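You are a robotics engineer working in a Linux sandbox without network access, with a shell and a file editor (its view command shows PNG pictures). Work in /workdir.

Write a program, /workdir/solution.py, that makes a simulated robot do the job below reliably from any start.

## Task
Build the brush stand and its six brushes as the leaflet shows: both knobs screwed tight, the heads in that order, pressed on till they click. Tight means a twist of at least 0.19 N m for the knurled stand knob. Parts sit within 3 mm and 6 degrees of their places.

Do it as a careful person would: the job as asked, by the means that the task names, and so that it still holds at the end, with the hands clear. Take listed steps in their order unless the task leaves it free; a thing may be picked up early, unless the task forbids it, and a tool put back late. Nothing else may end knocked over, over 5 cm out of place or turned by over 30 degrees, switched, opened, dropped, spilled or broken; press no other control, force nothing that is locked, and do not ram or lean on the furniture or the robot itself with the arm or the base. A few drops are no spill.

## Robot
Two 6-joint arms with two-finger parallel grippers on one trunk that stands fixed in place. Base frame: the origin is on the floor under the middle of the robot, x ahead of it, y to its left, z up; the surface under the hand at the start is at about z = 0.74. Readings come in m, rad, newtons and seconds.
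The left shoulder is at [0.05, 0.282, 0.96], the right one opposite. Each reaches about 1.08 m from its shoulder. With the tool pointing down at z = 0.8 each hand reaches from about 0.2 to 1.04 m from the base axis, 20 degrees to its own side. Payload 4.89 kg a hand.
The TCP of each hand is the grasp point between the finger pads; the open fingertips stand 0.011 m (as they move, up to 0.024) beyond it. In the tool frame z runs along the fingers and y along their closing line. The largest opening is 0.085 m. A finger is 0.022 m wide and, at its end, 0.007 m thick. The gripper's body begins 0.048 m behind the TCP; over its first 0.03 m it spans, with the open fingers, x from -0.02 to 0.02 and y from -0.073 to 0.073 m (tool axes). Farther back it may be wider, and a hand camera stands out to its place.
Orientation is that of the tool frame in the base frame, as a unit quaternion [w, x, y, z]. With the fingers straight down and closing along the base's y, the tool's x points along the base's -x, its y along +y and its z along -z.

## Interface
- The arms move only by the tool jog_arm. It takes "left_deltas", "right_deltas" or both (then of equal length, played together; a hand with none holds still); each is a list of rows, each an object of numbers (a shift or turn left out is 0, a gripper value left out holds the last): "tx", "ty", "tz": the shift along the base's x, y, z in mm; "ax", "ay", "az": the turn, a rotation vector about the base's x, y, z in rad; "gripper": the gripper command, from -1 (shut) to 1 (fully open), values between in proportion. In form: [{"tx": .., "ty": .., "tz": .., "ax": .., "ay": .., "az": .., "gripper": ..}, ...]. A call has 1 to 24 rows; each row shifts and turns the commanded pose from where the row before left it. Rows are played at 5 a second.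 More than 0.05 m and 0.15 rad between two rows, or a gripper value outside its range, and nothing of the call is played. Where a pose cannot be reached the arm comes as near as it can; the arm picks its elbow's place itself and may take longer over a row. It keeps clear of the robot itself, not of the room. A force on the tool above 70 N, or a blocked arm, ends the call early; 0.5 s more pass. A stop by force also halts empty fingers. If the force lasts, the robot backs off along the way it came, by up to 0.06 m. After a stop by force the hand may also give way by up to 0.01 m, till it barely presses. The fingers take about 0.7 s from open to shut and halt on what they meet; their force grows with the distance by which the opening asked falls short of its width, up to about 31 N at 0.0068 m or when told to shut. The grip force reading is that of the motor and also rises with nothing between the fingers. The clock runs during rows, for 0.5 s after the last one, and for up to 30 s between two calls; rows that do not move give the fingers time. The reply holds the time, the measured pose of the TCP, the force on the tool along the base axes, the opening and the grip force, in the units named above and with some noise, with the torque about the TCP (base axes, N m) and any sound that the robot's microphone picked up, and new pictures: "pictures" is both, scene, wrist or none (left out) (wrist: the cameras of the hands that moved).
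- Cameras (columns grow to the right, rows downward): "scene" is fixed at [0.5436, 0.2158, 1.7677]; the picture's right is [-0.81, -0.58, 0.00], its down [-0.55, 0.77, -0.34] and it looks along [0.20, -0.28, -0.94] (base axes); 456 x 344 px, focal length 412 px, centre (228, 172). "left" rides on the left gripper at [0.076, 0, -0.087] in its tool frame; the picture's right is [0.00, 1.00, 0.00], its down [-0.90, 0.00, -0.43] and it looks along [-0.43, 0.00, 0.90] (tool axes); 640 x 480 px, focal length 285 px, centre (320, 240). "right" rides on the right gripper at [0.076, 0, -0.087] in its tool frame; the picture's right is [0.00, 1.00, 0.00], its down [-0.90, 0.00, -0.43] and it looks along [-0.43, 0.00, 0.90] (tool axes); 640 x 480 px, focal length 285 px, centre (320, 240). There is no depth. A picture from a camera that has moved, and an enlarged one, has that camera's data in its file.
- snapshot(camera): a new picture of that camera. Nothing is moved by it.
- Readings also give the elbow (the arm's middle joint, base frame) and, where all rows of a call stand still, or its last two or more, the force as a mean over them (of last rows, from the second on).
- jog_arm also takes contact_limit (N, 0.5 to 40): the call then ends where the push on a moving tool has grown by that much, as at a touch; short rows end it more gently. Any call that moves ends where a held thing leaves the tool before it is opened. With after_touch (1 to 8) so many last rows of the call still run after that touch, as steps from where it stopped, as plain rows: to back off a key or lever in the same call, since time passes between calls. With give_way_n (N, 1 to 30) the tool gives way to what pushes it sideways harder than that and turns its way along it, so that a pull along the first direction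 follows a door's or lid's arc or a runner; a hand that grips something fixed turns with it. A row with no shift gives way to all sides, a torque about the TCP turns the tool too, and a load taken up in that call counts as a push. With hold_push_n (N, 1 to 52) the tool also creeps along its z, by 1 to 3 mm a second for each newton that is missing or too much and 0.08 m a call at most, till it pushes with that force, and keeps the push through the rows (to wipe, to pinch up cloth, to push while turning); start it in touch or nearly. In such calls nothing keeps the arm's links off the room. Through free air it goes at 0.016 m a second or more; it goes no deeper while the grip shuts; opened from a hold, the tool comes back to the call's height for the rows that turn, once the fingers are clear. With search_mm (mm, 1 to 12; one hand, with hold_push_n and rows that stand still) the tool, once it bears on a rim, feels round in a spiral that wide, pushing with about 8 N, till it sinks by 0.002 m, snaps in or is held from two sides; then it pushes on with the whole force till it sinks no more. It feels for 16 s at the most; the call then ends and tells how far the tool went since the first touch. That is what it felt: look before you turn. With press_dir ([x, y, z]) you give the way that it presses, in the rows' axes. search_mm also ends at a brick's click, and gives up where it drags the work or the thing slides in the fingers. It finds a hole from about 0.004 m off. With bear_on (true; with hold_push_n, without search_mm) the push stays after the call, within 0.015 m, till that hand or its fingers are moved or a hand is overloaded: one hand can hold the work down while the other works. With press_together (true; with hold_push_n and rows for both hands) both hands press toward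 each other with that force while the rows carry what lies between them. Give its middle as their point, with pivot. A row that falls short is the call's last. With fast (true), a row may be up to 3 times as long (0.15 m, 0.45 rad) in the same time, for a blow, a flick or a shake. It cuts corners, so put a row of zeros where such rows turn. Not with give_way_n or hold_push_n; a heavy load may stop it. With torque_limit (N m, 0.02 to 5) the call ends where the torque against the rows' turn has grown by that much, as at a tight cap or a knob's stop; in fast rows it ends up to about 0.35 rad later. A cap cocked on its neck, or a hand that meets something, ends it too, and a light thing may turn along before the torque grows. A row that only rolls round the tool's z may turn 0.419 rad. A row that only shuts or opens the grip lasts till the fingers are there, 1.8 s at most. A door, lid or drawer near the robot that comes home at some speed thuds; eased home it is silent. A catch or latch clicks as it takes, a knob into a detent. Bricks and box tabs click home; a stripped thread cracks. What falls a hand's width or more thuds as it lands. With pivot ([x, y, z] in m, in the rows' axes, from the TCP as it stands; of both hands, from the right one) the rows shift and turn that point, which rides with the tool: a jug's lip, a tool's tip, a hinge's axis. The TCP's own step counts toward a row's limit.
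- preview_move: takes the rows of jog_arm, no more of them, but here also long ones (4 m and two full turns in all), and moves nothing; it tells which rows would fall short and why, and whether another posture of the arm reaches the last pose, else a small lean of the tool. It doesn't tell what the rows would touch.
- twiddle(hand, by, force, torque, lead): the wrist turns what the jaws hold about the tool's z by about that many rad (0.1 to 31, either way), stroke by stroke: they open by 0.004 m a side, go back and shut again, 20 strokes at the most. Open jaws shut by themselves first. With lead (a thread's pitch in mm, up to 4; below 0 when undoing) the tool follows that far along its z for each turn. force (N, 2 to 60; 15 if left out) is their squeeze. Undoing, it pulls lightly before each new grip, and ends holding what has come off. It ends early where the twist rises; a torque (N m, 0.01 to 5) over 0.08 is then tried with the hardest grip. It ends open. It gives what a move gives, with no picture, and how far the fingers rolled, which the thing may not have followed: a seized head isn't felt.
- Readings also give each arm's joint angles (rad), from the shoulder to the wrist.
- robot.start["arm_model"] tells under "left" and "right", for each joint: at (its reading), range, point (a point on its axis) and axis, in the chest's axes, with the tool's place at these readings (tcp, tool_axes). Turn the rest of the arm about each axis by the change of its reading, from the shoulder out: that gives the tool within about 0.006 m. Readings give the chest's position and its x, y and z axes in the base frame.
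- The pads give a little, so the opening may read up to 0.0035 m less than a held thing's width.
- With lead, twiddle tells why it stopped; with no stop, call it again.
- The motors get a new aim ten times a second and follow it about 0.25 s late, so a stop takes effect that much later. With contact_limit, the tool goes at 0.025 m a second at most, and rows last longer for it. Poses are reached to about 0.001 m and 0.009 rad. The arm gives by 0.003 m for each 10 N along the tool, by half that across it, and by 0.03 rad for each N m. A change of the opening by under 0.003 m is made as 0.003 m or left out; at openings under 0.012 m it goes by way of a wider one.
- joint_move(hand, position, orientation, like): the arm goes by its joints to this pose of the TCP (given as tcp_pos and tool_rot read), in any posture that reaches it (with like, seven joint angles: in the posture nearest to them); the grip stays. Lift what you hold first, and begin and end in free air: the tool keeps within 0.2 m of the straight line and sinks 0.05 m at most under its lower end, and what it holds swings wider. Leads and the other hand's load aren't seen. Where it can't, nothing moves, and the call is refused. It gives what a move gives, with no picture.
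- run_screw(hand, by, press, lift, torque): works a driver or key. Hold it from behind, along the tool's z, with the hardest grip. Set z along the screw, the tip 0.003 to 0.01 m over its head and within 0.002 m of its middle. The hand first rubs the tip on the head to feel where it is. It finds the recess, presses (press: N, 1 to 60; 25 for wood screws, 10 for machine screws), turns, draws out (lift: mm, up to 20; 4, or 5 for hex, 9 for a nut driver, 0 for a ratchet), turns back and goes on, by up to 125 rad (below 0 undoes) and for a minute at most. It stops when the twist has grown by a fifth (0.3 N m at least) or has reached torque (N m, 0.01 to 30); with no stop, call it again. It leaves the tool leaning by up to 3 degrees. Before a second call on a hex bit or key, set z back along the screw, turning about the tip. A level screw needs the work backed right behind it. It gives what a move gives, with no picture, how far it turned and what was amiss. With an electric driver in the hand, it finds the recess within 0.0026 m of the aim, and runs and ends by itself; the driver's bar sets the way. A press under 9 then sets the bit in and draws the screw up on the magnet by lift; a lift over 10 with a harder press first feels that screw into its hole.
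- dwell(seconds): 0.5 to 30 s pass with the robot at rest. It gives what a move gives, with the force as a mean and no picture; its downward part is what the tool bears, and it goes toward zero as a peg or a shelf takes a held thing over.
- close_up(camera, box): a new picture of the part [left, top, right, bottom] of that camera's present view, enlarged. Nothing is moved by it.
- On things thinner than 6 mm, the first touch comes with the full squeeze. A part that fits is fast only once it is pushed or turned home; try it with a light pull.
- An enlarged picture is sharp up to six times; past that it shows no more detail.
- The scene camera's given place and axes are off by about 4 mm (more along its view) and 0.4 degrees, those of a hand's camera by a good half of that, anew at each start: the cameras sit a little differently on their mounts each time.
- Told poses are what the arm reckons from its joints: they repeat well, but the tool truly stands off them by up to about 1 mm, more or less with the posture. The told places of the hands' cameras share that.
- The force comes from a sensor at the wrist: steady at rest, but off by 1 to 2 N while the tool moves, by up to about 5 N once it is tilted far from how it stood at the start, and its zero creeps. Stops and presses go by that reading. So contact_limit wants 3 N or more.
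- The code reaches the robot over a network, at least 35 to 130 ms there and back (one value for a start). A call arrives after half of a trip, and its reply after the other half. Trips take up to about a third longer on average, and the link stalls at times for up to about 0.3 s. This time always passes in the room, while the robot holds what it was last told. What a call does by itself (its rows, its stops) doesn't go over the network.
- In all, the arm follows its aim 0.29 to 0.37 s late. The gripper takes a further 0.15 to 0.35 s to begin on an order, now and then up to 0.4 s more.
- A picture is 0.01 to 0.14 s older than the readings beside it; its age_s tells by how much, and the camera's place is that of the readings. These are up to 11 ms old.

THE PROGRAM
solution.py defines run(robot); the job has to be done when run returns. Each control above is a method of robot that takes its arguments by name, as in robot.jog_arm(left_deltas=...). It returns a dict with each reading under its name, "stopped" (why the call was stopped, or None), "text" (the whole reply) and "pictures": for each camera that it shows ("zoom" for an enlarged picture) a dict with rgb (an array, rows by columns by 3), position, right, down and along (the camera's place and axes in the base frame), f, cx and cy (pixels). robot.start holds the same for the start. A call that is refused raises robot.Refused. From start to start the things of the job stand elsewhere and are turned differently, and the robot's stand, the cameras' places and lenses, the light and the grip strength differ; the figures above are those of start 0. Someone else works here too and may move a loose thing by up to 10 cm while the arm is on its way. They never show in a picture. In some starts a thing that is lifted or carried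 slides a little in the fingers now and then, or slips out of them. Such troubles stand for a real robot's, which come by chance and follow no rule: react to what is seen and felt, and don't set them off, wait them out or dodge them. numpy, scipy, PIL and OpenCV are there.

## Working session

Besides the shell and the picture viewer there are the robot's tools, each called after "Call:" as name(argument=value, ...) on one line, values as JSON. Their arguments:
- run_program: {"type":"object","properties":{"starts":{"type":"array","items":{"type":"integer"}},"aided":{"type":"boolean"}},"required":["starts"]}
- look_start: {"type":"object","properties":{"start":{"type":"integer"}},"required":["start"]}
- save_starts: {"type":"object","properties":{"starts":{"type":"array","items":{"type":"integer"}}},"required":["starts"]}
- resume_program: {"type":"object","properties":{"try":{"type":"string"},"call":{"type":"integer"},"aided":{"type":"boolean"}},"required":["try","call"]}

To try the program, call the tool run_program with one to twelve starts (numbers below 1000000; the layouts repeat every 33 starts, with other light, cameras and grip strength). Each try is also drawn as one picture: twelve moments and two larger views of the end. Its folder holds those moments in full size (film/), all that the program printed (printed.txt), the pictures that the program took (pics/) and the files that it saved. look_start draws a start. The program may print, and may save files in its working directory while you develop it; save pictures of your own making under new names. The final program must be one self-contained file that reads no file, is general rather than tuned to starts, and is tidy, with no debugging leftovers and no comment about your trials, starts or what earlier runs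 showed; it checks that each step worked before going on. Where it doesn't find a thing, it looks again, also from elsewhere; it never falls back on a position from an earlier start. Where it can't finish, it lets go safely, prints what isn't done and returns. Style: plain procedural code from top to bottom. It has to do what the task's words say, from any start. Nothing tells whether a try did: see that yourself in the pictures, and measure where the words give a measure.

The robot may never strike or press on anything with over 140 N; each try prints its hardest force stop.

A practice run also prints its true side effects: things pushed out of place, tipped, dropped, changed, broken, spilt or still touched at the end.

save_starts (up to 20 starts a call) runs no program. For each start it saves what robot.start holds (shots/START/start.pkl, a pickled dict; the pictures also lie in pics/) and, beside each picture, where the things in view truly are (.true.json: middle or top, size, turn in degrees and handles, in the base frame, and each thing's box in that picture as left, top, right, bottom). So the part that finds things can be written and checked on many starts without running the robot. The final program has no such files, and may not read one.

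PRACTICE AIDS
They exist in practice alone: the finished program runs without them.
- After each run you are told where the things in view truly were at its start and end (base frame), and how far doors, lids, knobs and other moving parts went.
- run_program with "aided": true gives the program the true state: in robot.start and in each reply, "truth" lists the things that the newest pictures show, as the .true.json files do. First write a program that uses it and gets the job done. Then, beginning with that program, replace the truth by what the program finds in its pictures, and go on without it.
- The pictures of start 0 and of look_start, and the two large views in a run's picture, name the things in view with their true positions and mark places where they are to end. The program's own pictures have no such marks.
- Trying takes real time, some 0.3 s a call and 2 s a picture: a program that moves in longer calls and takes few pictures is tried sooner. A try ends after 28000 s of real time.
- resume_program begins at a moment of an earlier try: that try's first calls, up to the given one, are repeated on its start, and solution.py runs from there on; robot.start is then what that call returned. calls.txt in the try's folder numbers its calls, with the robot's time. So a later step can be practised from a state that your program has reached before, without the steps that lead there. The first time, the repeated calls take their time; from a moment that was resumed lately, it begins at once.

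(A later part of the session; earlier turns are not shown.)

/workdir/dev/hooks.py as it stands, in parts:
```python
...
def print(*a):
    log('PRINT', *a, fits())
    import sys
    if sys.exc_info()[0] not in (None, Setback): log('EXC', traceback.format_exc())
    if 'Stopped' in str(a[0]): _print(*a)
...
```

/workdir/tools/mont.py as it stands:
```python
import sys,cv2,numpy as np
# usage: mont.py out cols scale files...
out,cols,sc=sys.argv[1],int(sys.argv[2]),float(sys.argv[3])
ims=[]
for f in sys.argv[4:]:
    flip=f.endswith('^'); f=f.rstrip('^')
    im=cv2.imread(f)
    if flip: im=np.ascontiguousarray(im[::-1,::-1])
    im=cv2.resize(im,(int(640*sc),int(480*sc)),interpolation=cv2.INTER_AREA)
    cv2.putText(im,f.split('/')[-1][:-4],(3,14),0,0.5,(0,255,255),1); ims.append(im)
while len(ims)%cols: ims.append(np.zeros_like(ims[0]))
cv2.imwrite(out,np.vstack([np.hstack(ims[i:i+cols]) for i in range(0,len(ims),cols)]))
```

```bash
cd /workdir; cat src/5_plan.py
```

```text
# ---------------------------------------------------------------- Planning grips

@functools.cache
def spins(kind):
    """The turns about its axis after which a part is the same."""
    return [pose_of(axes=turn(Z, angle)) for angle in range(0, 360, {"post": 90, "rail": 180}.get(kind, 10))]


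def clear(hand, pose, width, boxes, margin=1.5):
    return headroom(body_points(hand, pose, width), boxes, margin) > 1.1


def reachable(hand, pose, lift):
    return min(reach(hand, pose), reach(hand, shifted(pose, lift * Z)))


def awkwardness(hand, pose):
    """A cost for a tool pose: it grows with the turn and tilt of the closing line, as the reach runs out, and for a
    hand that cannot see."""
    turned, tilted = np.arccos(np.clip(pose[1, 1], -1, 1)), abs(pose[2, 1])
    return turned / 4 + 4 * tilted + 10 / (max(reach(hand, pose), 0) + 10) + 3 * (EYES[hand] != hand)


@functools.cache
def crossings(kind, for_fitting):
    """Tool poses in a part's frame that have the fingers either side of it and the TCP level with its axis, each
    with a cost and the width between the fingers. Any that holds it will do for shifting a part."""
    (tilts, heights), held, size = GRIPS[kind], SHAPES[kind]["width"], SHAPES[kind]["corners"][:, 2].max()
    middles, radii = beads(kind)
    stations = [(height, held) for height in heights]
    if not for_fitting and kind == "knob":
        tilts, stations = (45, 135, 0, 30, 55, 125, 150, 15, 165, 90, 180), [(9, held)]
    elif not for_fitting and kind in HEADS:
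        tilts = (80, 65, 95, 50, 110, 125)
        stations = [(height, 2 * radii[abs(middles[:, 2] - height) < 11].max())
                    for height in (5, 0, -4, 12, middles[radii[7:].argmax() + 7, 2])]
    elif not for_fitting and kind != "rail":
        tilts, stations = (80, 65, 95, 50, 110, 125), [(size / 2, held), (size / 4, held)]
    ways = [(0.3 * first + 0.4 * second, pose_of(height * Z, pointing(90 * (kind == "rail"), tilt)), width)
            for first, tilt in enumerate(tilts) for second, (height, width) in enumerate(stations)]
    if not for_fitting and kind == "knob":
        # Held toward the near end, it can be tipped by a quarter turn without the pads meeting the ground.
        ways = [(cost, shifted(pose, -5 * np.sign(round(pose[2, 2], 2)) * Z), width) for cost, pose, width in ways]
        ways += [(cost + 1, shifted(pose, aside * X), width)
                 for cost, pose, width in ways for aside in (4, -4) if abs(pose[2, 2]) > 0.9]
    if not for_fitting and kind == "rail":
        # Out of a gap it may only be had by an end.
        ways += [(cost + 2, shifted(pose, end * Y), width) for cost, pose, width in ways for end in (156, -156)]
    elif not for_fitting and size < 72:
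        # Beside a wall it may only be had by its two ends, off centre or askew.
        offsets = [(0, 0), (5, 0), (-5, 0)] + list(itertools.product((0, 3, -3), (11, -11))) * (kind in HEADS)
        for aside, skew in offsets:
            pose = pose_of((0, aside, size / 2), np.column_stack([Y, Z, X]) @ turn(Z, skew))
            ways.append((3 + abs(aside) / 5 + abs(skew) / 6, pose, size))
    flips = [pose_of(axes=turn(Z, angle)) for angle in ((0,) if for_fitting else (0, 180))]
    return [(cost, spin @ pose @ flip, width) for cost, pose, width in ways for spin in spins(kind) for flip in flips]


def grips(hand, part, boxes, for_fitting, margin=1.5):
    """Yields ways to take a part without touching the boxes, best first."""
    kind, options = part["kind"], []
    for cost, crossing, held in crossings(kind, for_fitting):
        pose = part["pose"] @ crossing
        if pose[2, 2] < -0.4 and abs(pose[2, 1]) < 0.6 and reach(hand, pose) > -15:
            options.append((cost + awkwardness(hand, pose), pose, held))
    depths = (8, 6.5, 5.5, 4.5, 3.5)
    if for_fitting and kind != "rail" and part["pose"][2, 2] > 0.9:
        depths = (13, 10, 8) if kind == "knob" else (16, 12)
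    elif kind in ("post", "handle", "rail"):
        depths += (2, 0.5, -1, -2.5, -4)
    elif kind in HEADS:
        depths += (2.5, 1.5)
    for cost, crossing, held in sorted(options, key=lambda option: option[0]):
        # A slanting pad reaches past the part's axis with its corner.
        slant = abs(crossing[:3, :3].T @ part["pose"][:3, 2])
        lengthwise = slant[1] > 0.9
        poses = [shifted(crossing, (depth - fingertip(held)) * crossing[:3, 2]) for depth in depths
                 if depth > 3 or lengthwise or depth * slant[0] + 11 * slant[2] > 4.5]
        poses = [pose for pose in poses if reachable(hand, pose, 45) > 3]
        if not poses or not clear(hand, poses[-1], held, boxes, margin):
            continue
        around = boxes if lengthwise else np.vstack([boxes, obstacles([part])])
        for pose, width in itertools.product(poses, held + np.array([14, 9, 3 + 2 * margin, 22])):
            if width < 85 and clear(hand, pose, width, around, margin) and clear(hand, pose, held, boxes, margin):
                yield {"hand": hand, "cost": cost, "grip": inverse(pose) @ part["pose"], "held": held, "width": width}
                break


def placing(kind, way, target, boxes):
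    """The best of the target's like poses in which a part so held can be set, and its cost; None if none."""
    hand, options = way["hand"], []
    for spin in spins(kind):
        pose = target @ spin @ inverse(way["grip"])
        if pose[2, 2] < -0.2 and reachable(hand, pose, 75 if kind == "handle" else 35) > 3:
            options.append((awkwardness(hand, pose), target @ spin, pose))
    for cost, like, pose in sorted(options, key=lambda option: option[0])[:9]:
        if all(clear(hand, pose, way["held"] + more, boxes, 1) for more in (4, 10)):
            return like, cost
    return None


def plan_fitting(part, target, hands):
    """The best way to take a part straight to its target; None if there is none."""
    boxes, ways = obstacles(others(part)), []
    for hand in hands:
        for way in itertools.islice(grips(hand, part, boxes, True), 12):
            placed = placing(part["kind"], way, target, boxes)
            if placed:
                ways.append(way | {"cost": way["cost"] + placed[1]})
                break
    return min(ways, key=lambda way: way["cost"], default=None)


def free_places(part, upright):
    """Yields poses, nearest first, in which a part could rest on the mat's open front, within both hands' reach."""
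    kind, boxes = part["kind"], obstacles(PARTS)
    boxes, (middles, radii) = boxes[boxes[:, 5] > MAT], beads(kind)
    if upright:
        height, choices = SHAPES[kind]["middle"], [np.eye(3)]
    else:
        height = attitudes(kind)[0][0]
        choices = [leaning(heading, 85 if kind in HEADS else 90) for heading in (0, 45, -45, 90, -90, 180)]
    spots = [np.array([x, y - STAND["left"][1, 3], MAT + height])
             for x in (-165, -150, -80) for y in range(-210, 211, 15)]
    spots.sort(key=lambda spot: abs(spot[1] - part["pose"][1, 3]) / 3 + spot[0])
    for room, spot in itertools.product((18, 9), spots):
        for pose in (resting(kind, spot, axes) for axes in choices):
            places = moved(pose, middles)
            gap = np.min(distances(places, boxes) - radii[:, None])
            if gap > room and over(MAT_BOX, places) and places[:, 0].min() > -185:
                yield pose


def rests(part):
    """The lots of places to try for a part, best first: the rail has its supports; a knob is stood up if it can be."""
    if part["kind"] == "rail":
        return [[pose_of(RAIL_REST)]]
    ways = (True, False) if part["kind"] == "knob" else (False,)
    return [list(itertools.islice(free_places(part, upright), 12)) for upright in ways]


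def setting_down(part, way, places, above=1):
    """The first of the places on which a part so held can be set, from so many mm above; None if none."""
    boxes = obstacles(others(part))
    for place in places:
        placed = placing(part["kind"], way, shifted(place, above * Z), boxes)
        if placed:
            return placed[0]
    return None


def plan_shifting(part, hands):
    """The best way to move a part to a free place; None if there is none."""
    boxes, lots = obstacles(others(part)), rests(part)
    for margin, above in ((1.5, 1), (0.5, 1), (0.5, 9)):
        ways = [way for hand in hands for way in itertools.islice(grips(hand, part, boxes, False, margin), 30)]
        for places, way in itertools.product(lots, sorted(ways, key=lambda way: way["cost"])):
            place = setting_down(part, way, places, above)
            if place is not None:
                return way | {"place": place}
    return None


def can_be_taken(part, parts):
    return any(next(grips(hand, part, obstacles(parts), False), None) for hand in SIDE)


def can_slide(part, direction, distance):
    """Whether a part can slide that far on its ground without meeting anything or nearing the table's edge."""
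    middles, radii = beads(part["kind"])
    boxes, level = obstacles(others(part)), ground(centre(part))
    walls = boxes[boxes[:, 5] > level + 2]
    path = [moved(part["pose"], middles) + step * direction for step in (0, *np.linspace(5, distance, 8))]
    gaps = np.array([np.min(distances(places, walls) - radii[:, None], axis=0) for places in path])
    return (np.all(gaps > np.minimum(gaps[0], 2) - 1.5) and over(WORK_AREA, path[-1]) and path[-1][:, 0].min() > -215
            and ground(centre(part) + (distance + 15) * direction) == level)


def pushers(part, direction, distance):
    """Yields the hands and tool poses from which shut fingers can push a part that far."""
    middles, radii = beads(part["kind"])
    places, boxes = moved(part["pose"], middles), obstacles(others(part))
    spot = np.average(places, axis=0, weights=radii ** 2)
    behind = spot - (np.max((spot - places) @ direction + radii) + 17) * direction
    leans = [(0, 0), (12, 0), (25, 0), (0, 30), (0, -30), (-15, 40), (-15, -40)]
    for (outward, sideways), aside, roll in itertools.product(leans, (0, 6, -6), (0, 180, 90, -90)):
        axes = turn(Y, -outward) @ turn(X, sideways) @ pointing(heading_of(direction) + roll, 0)
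        tip = behind + aside * np.cross(Z, direction)
        tip[2] = max(ground(tip), ground(spot)) + 3 + 11 * abs(axes[2, 0]) + 6.5 * abs(axes[2, 1])
        if tip[2] < centre(part)[2] + 0.7 * radii.max():
            start = pose_of(tip - fingertip(0) * axes[:, 2], axes)
            path = [shifted(start, step * direction) for step in np.linspace(0, distance + 6, 9)]
            for hand in SIDE:
                within_reach = min(reachable(hand, start, 45), reachable(hand, path[-1], 45)) > 3
                if within_reach and all(clear(hand, step, 0, boxes) for step in path):
                    yield hand, start


def plan_pushing(part):
    """A way to push a part from where it cannot be taken to where it can, or else toward the stand's nearer end, as
    (hand, tool pose, shift); None if there is none."""
    directions = [turn(Z, heading) @ X for heading in range(0, 360, 15)]
    directions.sort(key=lambda direction: -abs(direction @ part["pose"][:3, 2]))
    outward = None
    for distance in (25, 50, 75, 100):
        feasible = []
        for direction in directions:
            pusher = can_slide(part, direction, distance) and next(pushers(part, direction, distance), None)
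            pushed = part | {"pose": shifted(part["pose"], (distance - 6) * direction)}
            if pusher and can_be_taken(pushed, others(part)):
                return *pusher, distance * direction
            if pusher:
                feasible.append(direction)
                if direction[1] * np.sign(centre(part)[1]) > 0.9 and abs(centre(part)[1]) < 190:
                    outward = *pusher, distance * direction
        directions = feasible
    return outward
```

```bash
cd /workdir; cat src/6_handle.py
```

```text
# ---------------------------------------------------------------- Taking and setting down

def measure(hand, part):
    """Has the hand measure a loose part; one that is no longer there is looked for."""
    if part.get("measured") != hand and not inspect(hand, part):
        forget(part)
        search(part["kind"], place_of(part))
        raise Setback(f"the {part['kind']} was not where it had been")


def prepare(part, plan):
    """The way to take a part that plan(hands) finds, once the hand that takes it has measured it; None if none."""
    way = plan(SIDE)
    first = way["hand"] if way else nearer_hand(place_of(part))
    for hand in (first, other(first)):
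        if hand == first or plan([hand]):
            measure(hand, part)
            way = plan([hand])
            if way:
                return way
    return None


def held_pose(way):
    return tool(way["hand"]) @ way["grip"]


def check_hold(way):
    if not -6 < opening(way["hand"]) - way["held"] < 4:
        raise Setback(f"the {way['hand']} hand does not hold the {way['part']['kind']}")


def doubt(part, trouble):
    """Gives up the attempt over what a picture suggests, unless the same doubt has twice come to nothing."""
    part["doubts"] = part.get("doubts", []) + [trouble]
    if part["doubts"].count(trouble) <= 2:
        raise Setback(f"the {part['kind']} {trouble}")


def last_look(hand, part):
    """Sees, from just above, whether a part still lies as it was measured."""
    pose, score = refine(part["kind"], part["pose"], [picture_of(hand, part)], [1.5, 1.5, 0.05, 0.002, 0.002, 0.03])
    drift = np.linalg.norm(pose[:3, 3] - part["pose"][:3, 3])
    if score < 0.55 * part["score"] or drift > 4:
        doubt(part, "seems to have moved")
    elif drift > 1.2 and part["kind"] in HEADS + ["knob"]:
        part["pose"] = pose


def grasp(part, way):
    """Closes the fingers on a part."""
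    hand, kind, part["measured"] = way["hand"], part["kind"], None
    make_room(hand)
    travel(hand, shifted(part["pose"] @ inverse(way["grip"]), 45 * Z), way["width"])
    if EYES[hand] == hand:
        last_look(hand, part)
    goal = part["pose"] @ inverse(way["grip"])
    follow(hand, [shifted(goal, 45 * Z)])
    if feel(hand, goal[:3, 3] - tool(hand)[:3, 3]):
        if tool(hand)[2, 3] > goal[2, 3] + 2.5:
            raise Setback(f"the fingers met something on their way to the {kind}")
        slide(hand, Z)
    set_jaws(hand, 0)
    # The pads centre and square the part, but leave it as it lay within their own plane.
    landing = inverse(tool(hand)) @ goal
    way.update(part=part, grip=motion([landing[0, 3], 0, landing[2, 3], 0, landing[0, 2], 0]) @ way["grip"])
    check_hold(way)
    forget(part)
    HELD[hand] = way


def between_pads(hand, spot):
    """A frame at a spot with its y along the hand's closing line and its x level: a held part slips in its x and z."""
    closing = tool(hand)[:3, 1]
    ahead = unit(np.cross(closing, Z))
    return pose_of(spot, np.column_stack([ahead, closing, np.cross(ahead, closing)]))


def note_slip(way, pose):
    """Notes that the held part is seen at a pose; the pads still hold it midway between them."""
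    grip = inverse(tool(way["hand"])) @ pose
    way["grip"] = shifted(grip, (way["grip"] - grip)[1, 3] * Y)


def look_at_grip(way):
    """Sees whether the part has slid down in the fingers, or the rail swung, and notes how it sits now. Tells whether
    it seems to sit as before."""
    hand, kind, before = way["hand"], way["part"]["kind"], held_pose(way)
    check_hold(way)
    if EYES[hand] != hand:
        return True
    picture = picture_of(hand, {"kind": kind, "pose": before})
    slip = max(np.arange(-3, 20.0),
               key=lambda slip: contrast(picture, kind, shifted(before, -slip * Z))[0] - 0.002 * abs(slip))
    pivot = between_pads(hand, moved(tool(hand), fingertip(way["held"]) * Z))
    spread = [0.05, 0.3, 1.5, 0.002, 0.02 if kind == "rail" else 0.001, 0.002]
    pose, score = refine(kind, shifted(before, -slip * Z), [picture], spread, pivot, 3.5)
    rise = (moved(pose, SHAPES[kind]["corners"]) - moved(before, SHAPES[kind]["corners"]))[:, 2]
    changed = rise.min() < -1.8 or rise.max() > 5
    if score < 0.25 and kind not in ("post", "handle"):
        doubt(way["part"], "does not seem to sit well in the fingers")
    if score >= 0.25 and changed:
        note_slip(way, pose)
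    return score >= 0.25 and not changed


def look_from_side(way):
    """Lifts an upright part above its neighbours for the other hand's camera, which sees how it has slid and swung."""
    hand, kind, looking = way["hand"], way["part"]["kind"], other(way["hand"])
    level = max(moved(part["pose"], SHAPES[part["kind"]]["corners"])[:, 2].max() for part in PARTS) - 15
    follow(hand, [drawn_in(hand, shifted(tool(hand), max(level - held_pose(way)[2, 3], 15) * Z))])
    pose, across = held_pose(way), tool(hand)[:3, 1] * SIDE[hand] * np.sign(tool(hand)[1, 1])
    spot = middle(kind, pose)
    look_from(looking, spot, heading_of(across) + 25 * SIDE[looking], 30, 290)
    picture = photograph(looking, spot, SHAPES[kind]["size"] + 70) | {"holding": True}
    picture["screens"].append((inverse(tool(hand)) @ picture["camera"], gripper_boxes(way["held"]) + [[-1.5], [1.5]]))
    park(looking)
    check_hold(way)
    # A handle's foot does not show against the rail, so its height is left to the holding hand's camera.
    drop = 0.1 if kind == "handle" and EYES[hand] == hand else 8
    for span in (20, 6):
        spread = [8, 0.1, drop, 0.002, span / 100, 0.002]
        pose, score = refine(kind, pose, [picture], spread, between_pads(hand, middle(kind, pose)), span)
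    if score < 0.4:
        doubt(way["part"], "cannot be made out in the fingers")
    else:
        note_slip(way, pose)


def take(part, way):
    grasp(part, way)
    follow(way["hand"], [shifted(tool(way["hand"]), 45 * Z)])
    look_at_grip(way)


def carry(way, pose):
    """Brings the held part to a pose in free air."""
    kind = way["part"]["kind"]
    middles, radii = beads(kind)
    load = np.vstack([middles + side * radii[:, None] for side in (X, -X, Y, -Y)])
    make_room(way["hand"])
    travel(way["hand"], pose @ inverse(way["grip"]), load=moved(way["grip"], load))
    check_hold(way)


def aim(way, pose):
    """Brings the held part to a pose as exactly as the arm can. A swing of the wrist lets it land anew."""
    hand = way["hand"]
    follow(hand, [pose @ inverse(way["grip"])])
    for _ in range(6):
        if way["part"]["kind"] != "rail" or abs(held_pose(way)[:3, 1] @ pose[:3, 0]) < 0.002:
            break
        goal = pose @ inverse(way["grip"])
        follow(hand, [pose_of(goal[:3, 3], turn(Z, 2.5) @ goal[:3, :3]), goal])
    miss = (pose[:3, 3] - held_pose(way)[:3, 3]) * (1, 1, 0)
    if np.linalg.norm(miss) > 0.5:
        slide(hand, miss)


def hops(pitch):
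    """Level offsets in widening rings, with the middle again before each ring."""
    rings = [(0, 2), (1, 6), (0, 1), (1.9, 10)]
    return [radius * pitch * turn(Z, 360 * k / count) @ X for radius, count in rings for k in range(count)]


def as_held(way, target):
    """The target's like pose that suits the way in which the part is held."""
    placed = placing(way["part"]["kind"], way, target, obstacles(PARTS))
    if not placed:
        raise Setback(f"the {way['part']['kind']} cannot be brought to its place as it is held")
    return placed[0]


def lower_in(way, pose, entry, caught):
    """Lowers the held part toward a pose, into or onto what takes it. That begins at the entry's height, and the part
    is in once it is lower than caught. Where it meets a rim, it is lifted a little, looked at and tried beside."""
    hand, kind, level, rim = way["hand"], way["part"]["kind"], entry + 8, entry
    seen_from_side = kind not in ("rail", "knob") and EYES[other(hand)] != hand
    carry(way, shifted(pose, (entry + 20 - pose[2, 3]) * Z))
    for hop in hops(1.1 if kind == "rail" else 1.5):
        through_rail = kind == "handle" and level < entry - 25
        if not through_rail and (not look_at_grip(way) or not hop.any()) and seen_from_side:
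            look_from_side(way)
            pose, level = as_held(way, pose), entry + 8
            aim(way, shifted(pose, (entry + 16 - pose[2, 3]) * Z))
        trial = shifted(pose, hop + (level - pose[2, 3]) * Z)
        if through_rail:
            # Its foot is swung about the rail's hole.
            trial = trial @ motion([0, 0, 0, *np.cross(hop, Z) @ pose[:3, :3] / (RAIL_TOP - 4 - level)])
        aim(way, trial)
        feel(hand, (pose[2, 3] - 3 - level) * Z, 5, 3 if kind == "handle" else 2)
        press(hand, 6 if kind in ("rail", "knob") else 10)
        check_hold(way)
        reached = held_pose(way)[2, 3]
        if reached < caught + rim - entry or kind in HEADS and ROBOT["clicked"]:
            return
        if kind in HEADS + ["knob"]:
            # It sinks so little that a slide in the fingers would hide that, so the rim is taken as it is felt.
            rim = max(rim, reached)
        level = reached + 6
        slide(hand, 9 * Z)
    raise Setback(f"the {kind} did not go in")


def ease(hand):
    """Takes back a downward push, by about as much as the arm has given way to it."""
    if downward_push(hand) > 2:
        slide(hand, min(0.4 * downward_push(hand), 9) * Z)


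def let_go(way, height=None):
    """Opens the fingers, draws them back and notes where the part is left: at that height, if it is known."""
    hand, part, pose = way["hand"], way["part"], held_pose(way)
    if height is not None:
        pose[2, 3] = height
    part.update(pose=levelled(part["kind"], pose), measured=None)
    del HELD[hand]
    PARTS.append(part)
    if part["kind"] != "knob":
        ease(hand)
    set_jaws(hand, way["held"] + 10)
    back = -tool(hand)[:3, 2] if pose[2, 2] > 0.9 else Z
    follow(hand, [shifted(tool(hand), 40 * back)])


def set_down(way, pose):
    """Puts the held part down at a pose: on the ground, or in a rack."""
    rim = headroom(pose[None, :3, 3], obstacles([]), 0)
    if rim < -5:
        lower_in(way, pose, pose[2, 3] - rim, pose[2, 3] + 5)
    else:
        carry(way, shifted(pose, 20 * Z))
        feel(way["hand"], -22 * Z, 4, 2)
    let_go(way)


def put_aside(way):
    """Puts down a part that could not be fitted: a loose one on a free place if there is one, else where it was.
    If that fails twice, it is lowered onto whatever is under it."""
    part, way["failures"] = way["part"], way.get("failures", 0) + 1
    if way["failures"] > 2:
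        feel(way["hand"], (TABLE - tool(way["hand"])[2, 3]) * Z, 4)
        let_go(way)
    else:
        places = [setting_down(part, way, places) for places in rests(part) if part["kind"] in HEADS + ["knob"]]
        set_down(way, next((place for place in places if place is not None), part["pose"]))


def push(part, hand, pose, shift):
    """Pushes a part along the ground with the shut fingers."""
    make_room(hand)
    travel(hand, shifted(pose, 45 * Z), 0)
    part["measured"] = None
    if not feel(hand, pose[:3, 3] - tool(hand)[:3, 3]):
        feel(hand, shift + 6 * unit(shift), 7)
        part["pose"] = shifted(part["pose"], (tool(hand)[:3, 3] - pose[:3, 3] - 6 * unit(shift)) * (1, 1, 0))
        slide(hand, -4 * unit(shift))
    follow(hand, [shifted(tool(hand), 45 * Z)])


def shift(part):
    """Moves a part to a free place if a hand can take it, and tells whether it did."""
    way = prepare(part, lambda hands: plan_shifting(part, hands))
    if way:
        take(part, way)
        set_down(way, way["place"])
    return bool(way)


def get_at(part):
    """Does one thing toward having a part where a hand can take it as it should: shifts it, or a neighbour that is
    in the way, or else pushes one of them. Tells whether there was anything to do."""
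    near = sorted((known for known in loose("knob", *HEADS) if known is not part and apart(known, part) < 80),
                  key=lambda known: apart(known, part))
    if shift(part):
        return True
    if can_be_taken(part, others(part, *near)) and any(shift(neighbour) for neighbour in near):
        return True
    for candidate in [part] + near:
        plan = not can_be_taken(candidate, others(candidate)) and plan_pushing(candidate)
        if plan:
            push(candidate, *plan)
            return True
    return any(shift(neighbour) for neighbour in near)


def recover():
    """Brings both hands back to free air, empty. A part that has left the fingers is looked for."""
    for hand in SIDE:
        way = HELD.get(hand)
        if way and opening(hand) > 6:
            feel(hand, max(FITS[way["part"]["kind"]][0] + 10 - held_pose(way)[2, 3], 10) * Z, 15)
        if way and opening(hand) > 6:
            put_aside(way)
        elif way:
            del HELD[hand]
            PARTS.append(way["part"] | {"pose": held_pose(way), "measured": None})
            measure(hand, PARTS[-1])
        elif tool(hand)[2, 3] < 130:
            set_jaws(hand, opening(hand) + 6)
            feel(hand, 45 * Z, 10)
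    ROBOT["upset"] = False


def persist(attempts, step, *arguments):
    """Repeats a step until it tells that it is done; tells whether it did."""
    for _ in range(attempts):
        try:
            if ROBOT["upset"]:
                recover()
            if step(*arguments):
                return True
        except (Setback, ValueError, cv2.error) as setback:
            ROBOT["upset"] = True
            print(f"Setback: {setback}")
    return False
```

```bash
cd /workdir; cat src/7_build.py; cat tools/build.sh; cat dev/hooks.py
```

```text
# ---------------------------------------------------------------- Building

def steps():
    """The leaflet's steps as (kind, place). The handles go in from the end that is farthest from their rack."""
    jobs = [("post", y, HOLE_FLOOR) for y in POST_HOLES] + [("rail", 0, RAIL_SEAT)]
    jobs += [("knob", y, RAIL_TOP) for y in POST_HOLES[::-1]] + [("handle", y, HOLE_FLOOR) for y in HANDLE_HOLES[::-1]]
    jobs += [(kind, y, HEAD_SEAT) for kind, y in zip(HEADS, HANDLE_HOLES)]
    return [(kind, pose_of((0, y, z))) for kind, y, z in jobs]


def in_place(part, target, high=2, aside=2.8, lean=4):
    off = part["pose"][:3, 3] - target[:3, 3]
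    return np.hypot(*off[:2]) < aside and -2 < off[2] < high and part["pose"][2, 2] > np.cos(np.radians(lean))


def seated(part):
    """Whether a knob sits on a stud or a head on its spigot. Lifting it could bring the rest along."""
    return any(kind == part["kind"] and in_place(part, target, 9, 5, 20 if kind in HEADS else 8)
               for kind, target in steps() if kind in HEADS + ["knob"])


def nip(way, torque):
    """Gives the knob a short stroke with the full grip; tells whether the twist rose to that torque."""
    hand, start = way["hand"], tool(way["hand"])
    set_jaws(hand, 0)
    rose = play(hand, [row(hand, rotation=-0.1 * Z)] * 6, torque_limit=torque)["stopped"]
    set_jaws(hand, way["held"] + 10)
    follow(hand, [start])
    return bool(rose)


def screw_tight(way):
    """Runs the held knob down its thread and tightens it; tells whether the twist rose as it should."""
    hand, slid = way["hand"], way["grip"][2, 3] - fingertip(way["held"]) - 5
    if slid > 3:
        set_jaws(hand, way["held"] + 10)
        slide(hand, -slid * Z)
    for _ in range(6):
        reason = call("twiddle", hand=hand, by=31, torque=TIGHT, lead=THREAD_PITCH)["stopped"] or ""
        if "nothing" in reason:
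            return False
        if nip(way, TIGHT_ENOUGH) or "rose to the torque" in reason:
            nip(way, TIGHTEST)
            return True
    return False


def bear_down(hand, depth):
    """Presses in short steps until a click is heard, the push is firm or the tool has sunk that deep."""
    lowest = tool(hand)[2, 3] - depth
    for _ in range(16):
        if not ROBOT["clicked"] and downward_push(hand) < 32 and tool(hand)[2, 3] > lowest:
            slide(hand, -2 * Z)


def click_on(way):
    """Presses the held head down until it clicks, taking a new grip if the fingers slide on it."""
    hand, start = way["hand"], tool(way["hand"])
    for attempt in range(2):
        if attempt and not ROBOT["clicked"]:
            set_jaws(hand, way["held"] + 10)
            follow(hand, [start])
            set_jaws(hand, 0)
        bear_down(hand, held_pose(way)[2, 3] - HEAD_SEAT + 3)
    return ROBOT["clicked"]


def press_home(hand, part):
    """Presses a head that sits straight on its spigot, but would not click, from above with the shut fingers."""
    top = moved(part["pose"], SHAPES[part["kind"]]["size"] * Z)
    make_room(hand)
    travel(hand, pose_of(top + (fingertip(0) + 12) * Z, pointing(0, 0)), 0)
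    if feel(hand, -22 * Z, 4, 2):
        bear_down(hand, 8)
    follow(hand, [shifted(tool(hand), 30 * Z)])


def square_up(hand, part):
    """Squares a head that sits askew on its spigot: the fingers grip its ferrule, turn it upright and press."""
    held, swing = SHAPES[part["kind"]]["width"], np.clip(1.3 * np.degrees(part["pose"][0, 2]), -12, 12)
    pivot = pose_of(moved(part["pose"], 6 * Z))
    axes = pointing(0, 58 + swing / 2)
    grip = pose_of((8 - fingertip(held)) * axes[:, 2] - 4 * Z, axes)
    askew = pivot @ pose_of(axes=turn(Y, swing)) @ grip
    make_room(hand)
    travel(hand, shifted(askew, -40 * askew[:3, 2]), held + 12)
    follow(hand, [askew])
    set_jaws(hand, 0)
    follow(hand, [pivot @ grip])
    slide(hand, -6 * Z)
    bear_down(hand, 6)
    ease(hand)
    set_jaws(hand, held + 10)
    follow(hand, [shifted(pivot @ grip, -40 * axes[:, 2])])


def sighted(hand, kind, target):
    """The target, moved to where the hand's camera finds the studs or the spigot that take the part."""
    holders = [part for part in built("handle" if kind in HEADS else "post")
               if kind == "rail" or abs(part["pose"][1, 3] - target[1, 3]) < 10]
    if kind == "knob":
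        holders = [{"kind": "stud", "pose": target, "built": True, "score": 1}]
    if kind in ("post", "handle") or not all([inspect(hand, holder) for holder in holders]):
        return target
    tops = np.array([moved(holder["pose"], SHAPES[holder["kind"]]["size"] * Z) for holder in holders])
    swing = np.degrees(np.arctan2(tops[-1, 0] - tops[0, 0], tops[0, 1] - tops[-1, 1])) if kind == "rail" else 0
    return pose_of((*tops.mean(axis=0)[:2], target[2, 3]), turn(Z, swing))


def put_on(part, way, target):
    """Brings a part to its place, makes it fast and lets go of it. One that already sits there is only made fast."""
    kind = part["kind"]
    if seated(part):
        grasp(part, way)
    else:
        seat = sighted(way["hand"], kind, target)
        take(part, way)
        lower_in(way, as_held(way, seat), *FITS[kind])
    try:
        part["built"] = screw_tight(way) if kind == "knob" else click_on(way) if kind in HEADS else True
    finally:
        let_go(way, target[2, 3])


def fit(kind, target):
    """One attempt at fitting a part of that kind; tells whether it is in its place."""
    spot, hand = target[:3, 3], nearer_hand(target[:3, 3])
    there = [part for part in built(kind) if np.linalg.norm(part["pose"][:3, 3] - spot) < 20]
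    if not there and not loose(kind):
        search(kind, spot)
    part = min(there or loose(kind), key=lambda part: np.linalg.norm((place_of(part) - spot) * (3, 1, 0) + 300 * X)
               - 999 * in_place(part, target, 12))
    if not plain(part):
        measure(hand, part)
    if kind in HEADS and seated(part):
        (press_home if in_place(part, target, 9, 5, 4) and not ROBOT["clicked"] else square_up)(hand, part)
        part["built"] = ROBOT["clicked"]
    elif not there:
        ROBOT["clicked"] = False
        way = prepare(part, lambda hands: plan_fitting(part, target, hands))
        if not way and (seated(part) or not get_at(part)):
            part["measured"] = None
            raise Setback(f"the {kind} cannot be got at")
        if not way:
            return False
        hand = way["hand"]
        put_on(part, way, target)
    if not ((inspect(hand, part) or inspect(other(hand), part)) and part["built"] and in_place(part, target)):
        part.update(built=False, measured=None)
        raise Setback(f"the {kind} does not sit as it should")
    return True


def shut_in(part):
    """Whether the growing stand would rise in front of a part, or put it out of the hands' reach in another way."""
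    x, y, _ = centre(part)
    stand = [{"kind": kind, "pose": pose} for kind, pose in steps()
             if part["kind"] in HEADS or kind in ("post", "rail")]
    return x > 0 and abs(y) < 190 or not can_be_taken(part, stand)


def clear_ahead():
    """Moves one of the parts that the stand would shut in; tells whether no more can be done."""
    for part in filter(shut_in, loose("knob", *HEADS)):
        measure(nearer_hand(place_of(part)), part)
        if shut_in(part) and get_at(part):
            return False
    return True


def get_to_know():
    """Finds the stand and the loose parts. A hand whose camera is dazzled is guided by the other's."""
    for hand in SIDE:
        if np.median(photograph(hand)["raw"]) > 250:
            EYES[hand] = other(hand)
    first = find_base()
    for hand in (first, other(first)):
        STAND[hand] = STAND[first]
        if EYES[hand] == hand and not (calibrate(hand) or calibrate(hand)):
            raise Setback(f"the {hand} camera cannot make out the base")
        survey(hand, HEADS + ["knob"], lambda: False)
    return True


def stand_clear():
    for hand in SIDE:
        park(hand)
    return True


def run(robot):
    """Finds everything, then takes the leaflet's steps in turn; each is checked before the next begins."""
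    ROBOT.update(controls=robot, reply=robot.start)
    left_to_do = steps()
    ready = persist(2, get_to_know)
    while ready and left_to_do:
        kind, target = left_to_do[0]
        if kind in ("post", "handle") and not built(kind):
            persist(8, clear_ahead)
        ready = persist(16, fit, kind, target)
        if ready:
            left_to_do.pop(0)
    persist(5, stand_clear)
    if left_to_do:
        print("Stopped. Not done: " + ", ".join(kind for kind, _ in left_to_do))
#!/bin/bash
# build.sh [dev|final]   |  build.sh resume RUN CALL
cd /workdir
case "${1:-dev}" in
 final) cat src/[0-9]_*.py > solution.py;;
 dev) cat src/[0-9]_*.py dev/hooks.py $2 > solution.py;;
 resume) cat src/[0-9]_*.py dev/hooks.py $4 > solution.py; python3 - "$2" "$3" <<'P'
import sys,pickle,base64
f=open(f'/workdir/runs/{sys.argv[1]}/events.pk','rb')
while True:
    e=pickle.load(f)
    if e[0]=='state' and e[1]==int(sys.argv[2]): break
s=open('/workdir/solution.py').read().replace('#RESUME','RESUME = %r'%base64.b64encode(pickle.dumps(e[1:])))
open('/workdir/solution.py','w').write(s); print('resume at',e[1],e[3],e[4])
P
;;
esac
python3 -m pyflakes solution.py 2>/dev/null | head; python3 -c "import ast;ast.parse(open('/workdir/solution.py').read())"


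# ======== DEV HOOKS
import pickle, time, traceback, base64
np.set_printoptions(precision=1, suppress=True, linewidth=190)
DEV = {"n": 0, "log": None, "ev": None, "depth": 0, "truth": [], "cpu": 0, "fits": []}
_print = print
def log(*a):
    if not DEV["log"]: DEV["log"] = open('log.txt', 'w', buffering=1)
    t = ROBOT.get("reply", {}).get("time_s", 0)
    DEV["log"].write(f"{DEV['n']:4d} {t:6.0f} " + ' ' * DEV["depth"] + ' '.join(map(str, a)) + '\n')
def print(*a):
    log('PRINT', *a, fits())
    import sys
    if sys.exc_info()[0] not in (None, Setback): log('EXC', traceback.format_exc())
    if 'Stopped' in str(a[0]): _print(*a)
def event(*a):
    if not DEV["ev"]: DEV["ev"] = open('events.pk', 'wb')
    pickle.dump(a, DEV["ev"]); DEV["ev"].flush()
_call = call
def call(control, **k):
    DEV["n"] += 1
    r = _call(control, **k)
    if r.get("truth"): DEV["truth"] = r["truth"]
    t = r.get("text", "")
    for line in t.split('\n'):
        if 'heard' in line or 'sound' in line: log('HEARD', line[:150])
    if r.get("stopped") and 'contact_limit' not in k and 'torque_limit' not in k or control == 'twiddle': log('STOP', control, str(r.get("stopped"))[:150], '|', t.split('\n')[0][:200] if control == 'twiddle' else '')
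    elif r.get("stopped") and 'changed by as much' not in str(r["stopped"]) and 'torque grew' not in str(r["stopped"]): log('STOP', str(r["stopped"])[:150])
    return r
_photograph = photograph
def photograph(hand, *a):
    p = _photograph(hand, *a); p["n"] = DEV["n"]
    event("pic", DEV["n"], {k: p[k] for k in ('hand', 'f', 'opening', 'centre', 'told', 'holding')}, tool(hand))
    return p
def desc(kind, pose):
    a = pose[:3, 2]
    if kind == 'rail': return f"{pose[:3,3]} yaw{1000*pose[0,1]*np.sign(pose[1,1]):.1f} z{1000*a[:2]}"
    return f"{pose[:3,3]} h{np.degrees(np.arctan2(a[1], a[0])):.0f} l{np.degrees(np.arccos(np.clip(a[2],-1,1))):.1f}"
_refine = refine
def refine(kind, pose, pictures, spread, *a, **k):
    out = _refine(kind, pose, pictures, spread, *a, **k)
    import sys
    who = sys._getframe(1).f_code.co_name
    if who != 'recognise':
        event("refine", who, kind, pose, out[0], out[1], [p["n"] for p in pictures], spread, a, k)
        if who != 'inspect': DEV["fits"].append(f"{out[1]:.2f}{out[0][:3, 3] - sys._getframe(1).f_locals.get('before', pose)[:3, 3]}{np.degrees(np.linalg.norm(out[0][:3, 2] - pose[:3, 2])):.1f}")
    return out
def traced(name, before=None, after=None):
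    f = globals()[name]
    def g(*a, **k):
        if before:
            s = before(*a, **k)
            if s is not None: log(name, s)
        DEV["depth"] += 1; t0 = time.process_time()
        try: r = f(*a, **k)
        finally: DEV["depth"] -= 1
        if after:
            s = after(r, *a, **k)
            if s is not None: log(name, '->', s, f"cpu{time.process_time()-t0:.1f}" if time.process_time() - t0 > 3 else '')
        return r
    globals()[name] = g
def dway(w):
    if not w: return None
    g = inverse(w["grip"]); return f"{w['hand']} cost{w['cost']:.1f} tcp{g[:3,3]} tilt{np.degrees(np.arccos(np.clip(-g[2,2],-1,1))):.0f} held{w['held']:.1f} w{w['width']:.0f}"
def dparts(): 
    for p in loose("knob", *HEADS): log('  part', p['kind'], f"{p['score']:.2f}", desc(p['kind'], p['pose']))
def snap(kind, target):
    event("state", DEV["n"], pickle.dumps((PARTS, STAND, MOUNT, WHITE, HELD, (ROBOT["clicked"], EYES))), kind, target[1, 3])
    return f"{kind} y{target[1,3]:.0f} ======"
def cal_after(r, h):
    event("cal", STAND, MOUNT, WHITE); return f"{h} {r} {STAND[h][:3,3]} {1000*STAND[h][1,0]:.1f} {MOUNT[h][:3,3]} {WHITE[h]}"
def tl(h):
    p = tool(h); return f"tool{p[:3,3]} z{100*p[:3,2]} y{100*p[:3,1]}"
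traced('calibrate', None, cal_after)
traced('get_to_know', None, lambda r: dparts())
traced('fit', snap, lambda r, *a: r)
traced('inspect', None, lambda r, h, p: f"{h} {p['kind']} {r} {p['score']:.2f} {desc(p['kind'], p['pose'])}")
traced('plan_fitting', None, lambda r, p, t, hs: f"{list(hs)} {dway(r)}" if len(hs) == 1 or not r else None)
traced('plan_shifting', None, lambda r, p, hs: f"{p['kind']} {list(hs)} {dway(r)}")
traced('plan_pushing', None, lambda r, p: f"{p['kind']} {r and (r[0], r[1][:3,3], r[2])}")
traced('search', lambda k, s: f"{k} {s}", lambda r, k, s: [desc(k, p['pose']) for p in loose(k)])
traced('grasp', None, lambda r, p, w: f"{fits()} open{opening(w['hand']):.1f} {tl(w['hand'])}")
traced('sighted', None, lambda r, h, k, t: desc(k, r) if r is not t else None)
traced('press', None, lambda r, h, f: f"{desc(HELD[h]['part']['kind'], held_pose(HELD[h]))} F{np.array(ROBOT['reply'][h+'_wrist_force'])} open{opening(h):.1f}" if h in HELD else None)
traced('click_on', None, lambda r, w: f"{r} {desc(w['part']['kind'], held_pose(w))} open{opening(w['hand']):.1f}")
traced('screw_tight', None, lambda r, w: f"{r} {tl(w['hand'])}")
traced('set_down', None, lambda r, w, p: f"{w['part']['kind']} {desc(w['part']['kind'], w['part']['pose'])} for {desc(w['part']['kind'], p)}")
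traced('push', lambda p, h, pose, s: f"{p['kind']} {h} {s}")
def fits():
    s = ' '.join(DEV["fits"]); DEV["fits"].clear(); return s
_lag = look_at_grip
def look_at_grip(w):
    g = w["grip"]
    try: return _lag(w)
    finally: log('grip', 'CHANGED' if w["grip"] is not g else '', fits(), desc(w['part']['kind'], held_pose(w)) if w["grip"] is not g else '')
_follow = follow
def follow(h, poses, *a):
    try: _follow(h, poses, *a)
    finally:
        e = poses[-1][:3, 3] - tool(h)[:3, 3]
        if np.linalg.norm(e) > 6: log('SHORT', h, e, tl(h), f"reach{reach(h, poses[-1]):.0f}")
_lfs = look_from_side
def look_from_side(w):
    g = w["grip"]; n = DEV["n"]
    try: _lfs(w)
    finally:
        if DEV["n"] > n:
            a, b = tool(w['hand']) @ g, held_pose(w)
            log('side', w['part']['kind'], [f[:4] for f in DEV["fits"]], b[:3, 3] - a[:3, 3], f"swing{np.degrees(b[0, 2] - a[0, 2]):.1f}"); fits()
_slide = slide
def slide(h, s):
    _slide(h, s)
    import sys
    if sys._getframe(1).f_code.co_name == 'bear_down': DEV.setdefault("steps", []).append(f"{tool(h)[2,3]:.1f}:{downward_push(h):.0f}")
def steplog(r, *a):
    s = ' '.join(DEV.get("steps", [])); DEV["steps"] = []; return s or None
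traced('bear_down', None, steplog)
traced('square_up', lambda h, p: h)
traced('press_home', lambda h, p: h)
traced('nip', None, lambda r, w, t: f'{r} {t:.2f}')
traced('recover', lambda: '')
traced('get_at', lambda p: p['kind'])
_run = run
RESUME = None
#RESUME
def run(robot):
    global get_to_know, steps
    try:
        if RESUME:
            n, blob, kind, y = pickle.loads(base64.b64decode(RESUME))
            ROBOT.update(controls=robot); DEV["n"] = n; call("dwell", seconds=0.5); robot.start = ROBOT["reply"]
            P, S, M, W, H, c = pickle.loads(blob); PARTS[:] = P; STAND.update(S); MOUNT.update(M); WHITE.update(W); HELD.update(H); c = c if type(c) is tuple else (c, {}); ROBOT["clicked"] = bool(c[0]); EYES.update(c[1])
            event("cal", STAND, MOUNT, WHITE)
            _steps, first = steps, [True]
            def steps():
                s = _steps()
                if first[0]:
                    first[0] = False
                    return s[[i for i, (k, t) in enumerate(s) if k == kind and abs(t[1, 3] - y) < 1][0]:]
                return s
            get_to_know = lambda: True
        _run(robot)
        log('END')
    except Exception:
        log(traceback.format_exc()); raise
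```

```bash
cd /workdir; cat dev/x_drop.py; grep -h "inspect.* rail " runs/049_*/log.txt | cut -c1-130 | head -50
```

```text
import sys, zlib
_follow2 = follow
CHANCE = {"post": 0.2, "rail": 0.0, "knob": 0.4, "handle": 0.12}
def follow(h, poses, *a):
    f = sys._getframe(1)
    if h in HELD and f.f_code.co_name == 'travel' and f.f_back.f_back.f_code.co_name == 'lower_in' and f.f_back.f_back.f_back.f_code.co_name == 'put_on':
        rng = DEV.setdefault("rng", np.random.default_rng(zlib.crc32(np.asarray(ROBOT["controls"].start["pictures"].get("scene", {"rgb": np.zeros(3)})["rgb"]).tobytes())))
        kind = HELD[h]["part"]["kind"]; key = (kind, round(poses[-1][1, 3] / 20) * (kind not in HEADS))
        if key not in DEV.setdefault("tried", set()):
            DEV["tried"].add(key)
            if rng.random() < CHANCE.get(kind, 0.6):
                near = [k for k, p in enumerate(poses) if abs((p @ HELD[h]["grip"])[0, 3]) < 120 and abs((p @ HELD[h]["grip"])[1, 3]) < 260
                        and np.linalg.norm((p - poses[-1])[:2, 3]) > 3 and k > 2]
                if near:
                    k = int(rng.choice(near)); rows = rows_through(h, poses[:k + 1]); more = rows_through(h, poses[:k + 3])[len(rows):]
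                    rows[-1] |= jaws(HELD[h]["held"] + 12)
                    play(h, rows + more); log('PRINT forced drop', kind, (poses[k] @ HELD[h]["grip"])[:3, 3].round())
                    slide(h, 10 * Z); set_jaws(h, 0)
                    raise Setback("dropped")
    return _follow2(h, poses, *a)
_persist = persist
def persist(n, step, *a):
    r = _persist(min(n, 7), step, *a)
    if not r and a and a[0] in HEADS + ["knob"]:
        log('PRINT GAVE UP', a[0], [desc(p['kind'], p['pose']) for p in loose(a[0])]); ROBOT["vain searches"] = 0
        return True
    return r
 166    209  inspect -> right rail True 0.78 [104.9   0.   -9.8] yaw0.4 z[18.1  0.6] 
 194    260  inspect -> right rail True 0.81 [104.7  -0.3  -9.7] yaw6.5 z[18.9  0.4] 
 222    310  inspect -> right rail True 0.72 [ 0.6 -0.9 44.8] yaw-1.7 z[3.4 0.7] 
 159    208  inspect -> right rail True 0.76 [105.4   0.1 -10.4] yaw-0.1 z[17.9 -0.9] 
 189    261  inspect -> right rail True 0.70 [ 0.8  0.1 45. ] yaw-0.8 z[ 6.9 -0.6] 
 191    232  inspect -> right rail True 0.60 [104.7   0.1 -10.1] yaw1.7 z[43.7  0.4] 
 219    276  inspect -> right rail True 0.65 [ 0.2 -0.  44.7] yaw2.1 z[9.  0.1] 
 160    235  inspect -> left rail True 0.71 [105.2  -0.1  -9.7] yaw-2.3 z[24.9 -2.5] 
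 188    287  inspect -> left rail True 0.62 [ 0.6 -0.6 45. ] yaw2.0 z[5.2 0.4] 
 156    208  inspect -> left rail True 0.56 [105.    0.3 -10.3] yaw1.9 z[36.6  0.7] 
 185    260  inspect -> left rail True 0.63 [ 0.2 -0.1 44.7] yaw-3.2 z[8.8 0.2] 
 176    217  inspect -> right rail True 0.59 [104.9  -0.   -9.9] yaw-0.8 z[17.4 -0.3] 
 204    268  inspect -> right rail True 0.72 [ 1.1  0.  44.8] yaw1.5 z[2.7 0. ] 
```

```bash
cd /workdir; grep -n "buffing\|FORCED\|DROP" runs/049_start1017/log.txt | cut -c1-200 | head -30; cat runs/049_start1017/printed.txt | tail -5 | cut -c1-300
```

```text
9:  94    107   part buffing head 0.66 [-251.  -162.7  -31.6] h8 l80.1
194: 580   1193 PRINT Stopped. Not done: handle, handle, handle, handle, powder head, blusher head, buffing head, highlighter head, blending head, concealer head 
Stopped. Not done: handle, handle, handle, handle, powder head, blusher head, buffing head, highlighter head, blending head, concealer head
```

```bash
cd /workdir; ls runs/049_start1017/ runs/049_start1017/film; head -12 runs/049_start1017/log.txt | cut -c1-200; ls runs | awk -F'start' '{ if ($2 % 33 == 27) print $0 }'
```

```text
runs/049_start1017/:
calls.txt
events.pk
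film
film.png
log.txt
pics
printed.txt
solution.py

runs/049_start1017/film:
00_0s.png
01_35s.png
02_65s.png
03_107s.png
04_155s.png
05_199s.png
06_283s.png
07_353s.png
08_623s.png
09_957s.png
10_1062s.png
11_1193s.png
  21     30  calibrate -> left True [816.   99.3 777.7] -0.3 [-1.  -1.8  0.6] [188.6 177.6 159.1] 
  70     85  calibrate -> right True [817.3  99.3 777.5] -2.6 [ 0.2 -0.6 -1.1] [165.5 159.8 146.9] 
  94    107   part concealer head 0.94 [-163.8   59.3  -11.3] h121 l88.8
  94    107   part knob 0.98 [-101.7   52.8  -19.8] h75 l0.8
  94    107   part powder head 0.88 [ -43.1 -214.3  -13.2] h-122 l79.5
  94    107   part highlighter head 0.80 [-141.5  -49.7  -12.3] h-161 l85.1
  94    107   part knob 0.99 [-137.5 -156.3  -19.7] h-164 l0.3
  94    107   part blusher head 0.89 [-76.5 335.6 -12.6] h37 l83.9
  94    107   part buffing head 0.66 [-251.  -162.7  -31.6] h8 l80.1
  94    107   part blending head 0.95 [ 122.7 -344.4  -11.1] h171 l90.0
  94    107 fit post y155 ======
  99    122  inspect -> left post True 0.94 [  69.3 -251.5  -19.5] h-68 l0.3 
042_start357
043_start357
044_start357
049_start1017
```

```bash
cd /workdir; grep -n "buffing" runs/04[234]_start357/log.txt | cut -c1-200 | head -20; python3 tools/mont.py v/m.png 4 1.0 runs/049_start1017/film/0[0-7]*.png; python3 -c "
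from PIL import Image; print(Image.open('/workdir/v/m.png').size)"
```

```text
runs/042_start357/log.txt:9:  96    104   part buffing head 0.61 [-251.4 -162.4  -31.5] h8 l80.6
runs/042_start357/log.txt:452: 662   1398 PRINT Stopped. Not done: powder head, blusher head, buffing head, highlighter head, blending head, concealer head 
runs/044_start357/log.txt:9:  93    108   part buffing head 0.62 [-250.8 -162.4  -31.4] h8 l80.8
runs/044_start357/log.txt:186: 570   1268 fit buffing head y22 ======
runs/044_start357/log.txt:187: 574   1276  inspect -> left buffing head True 0.94 [-259.9 -160.8  -30.2] h13 l80.2 
runs/044_start357/log.txt:194: 592   1310  side buffing head ['0.75', '0.75'] [ 3.4 -0.   0.7] swing-1.7
runs/044_start357/log.txt:199: 610   1332  inspect -> left buffing head True 0.85 [ 0.3 22.1 84.9] h-22 l0.5 
(2560, 960)
```

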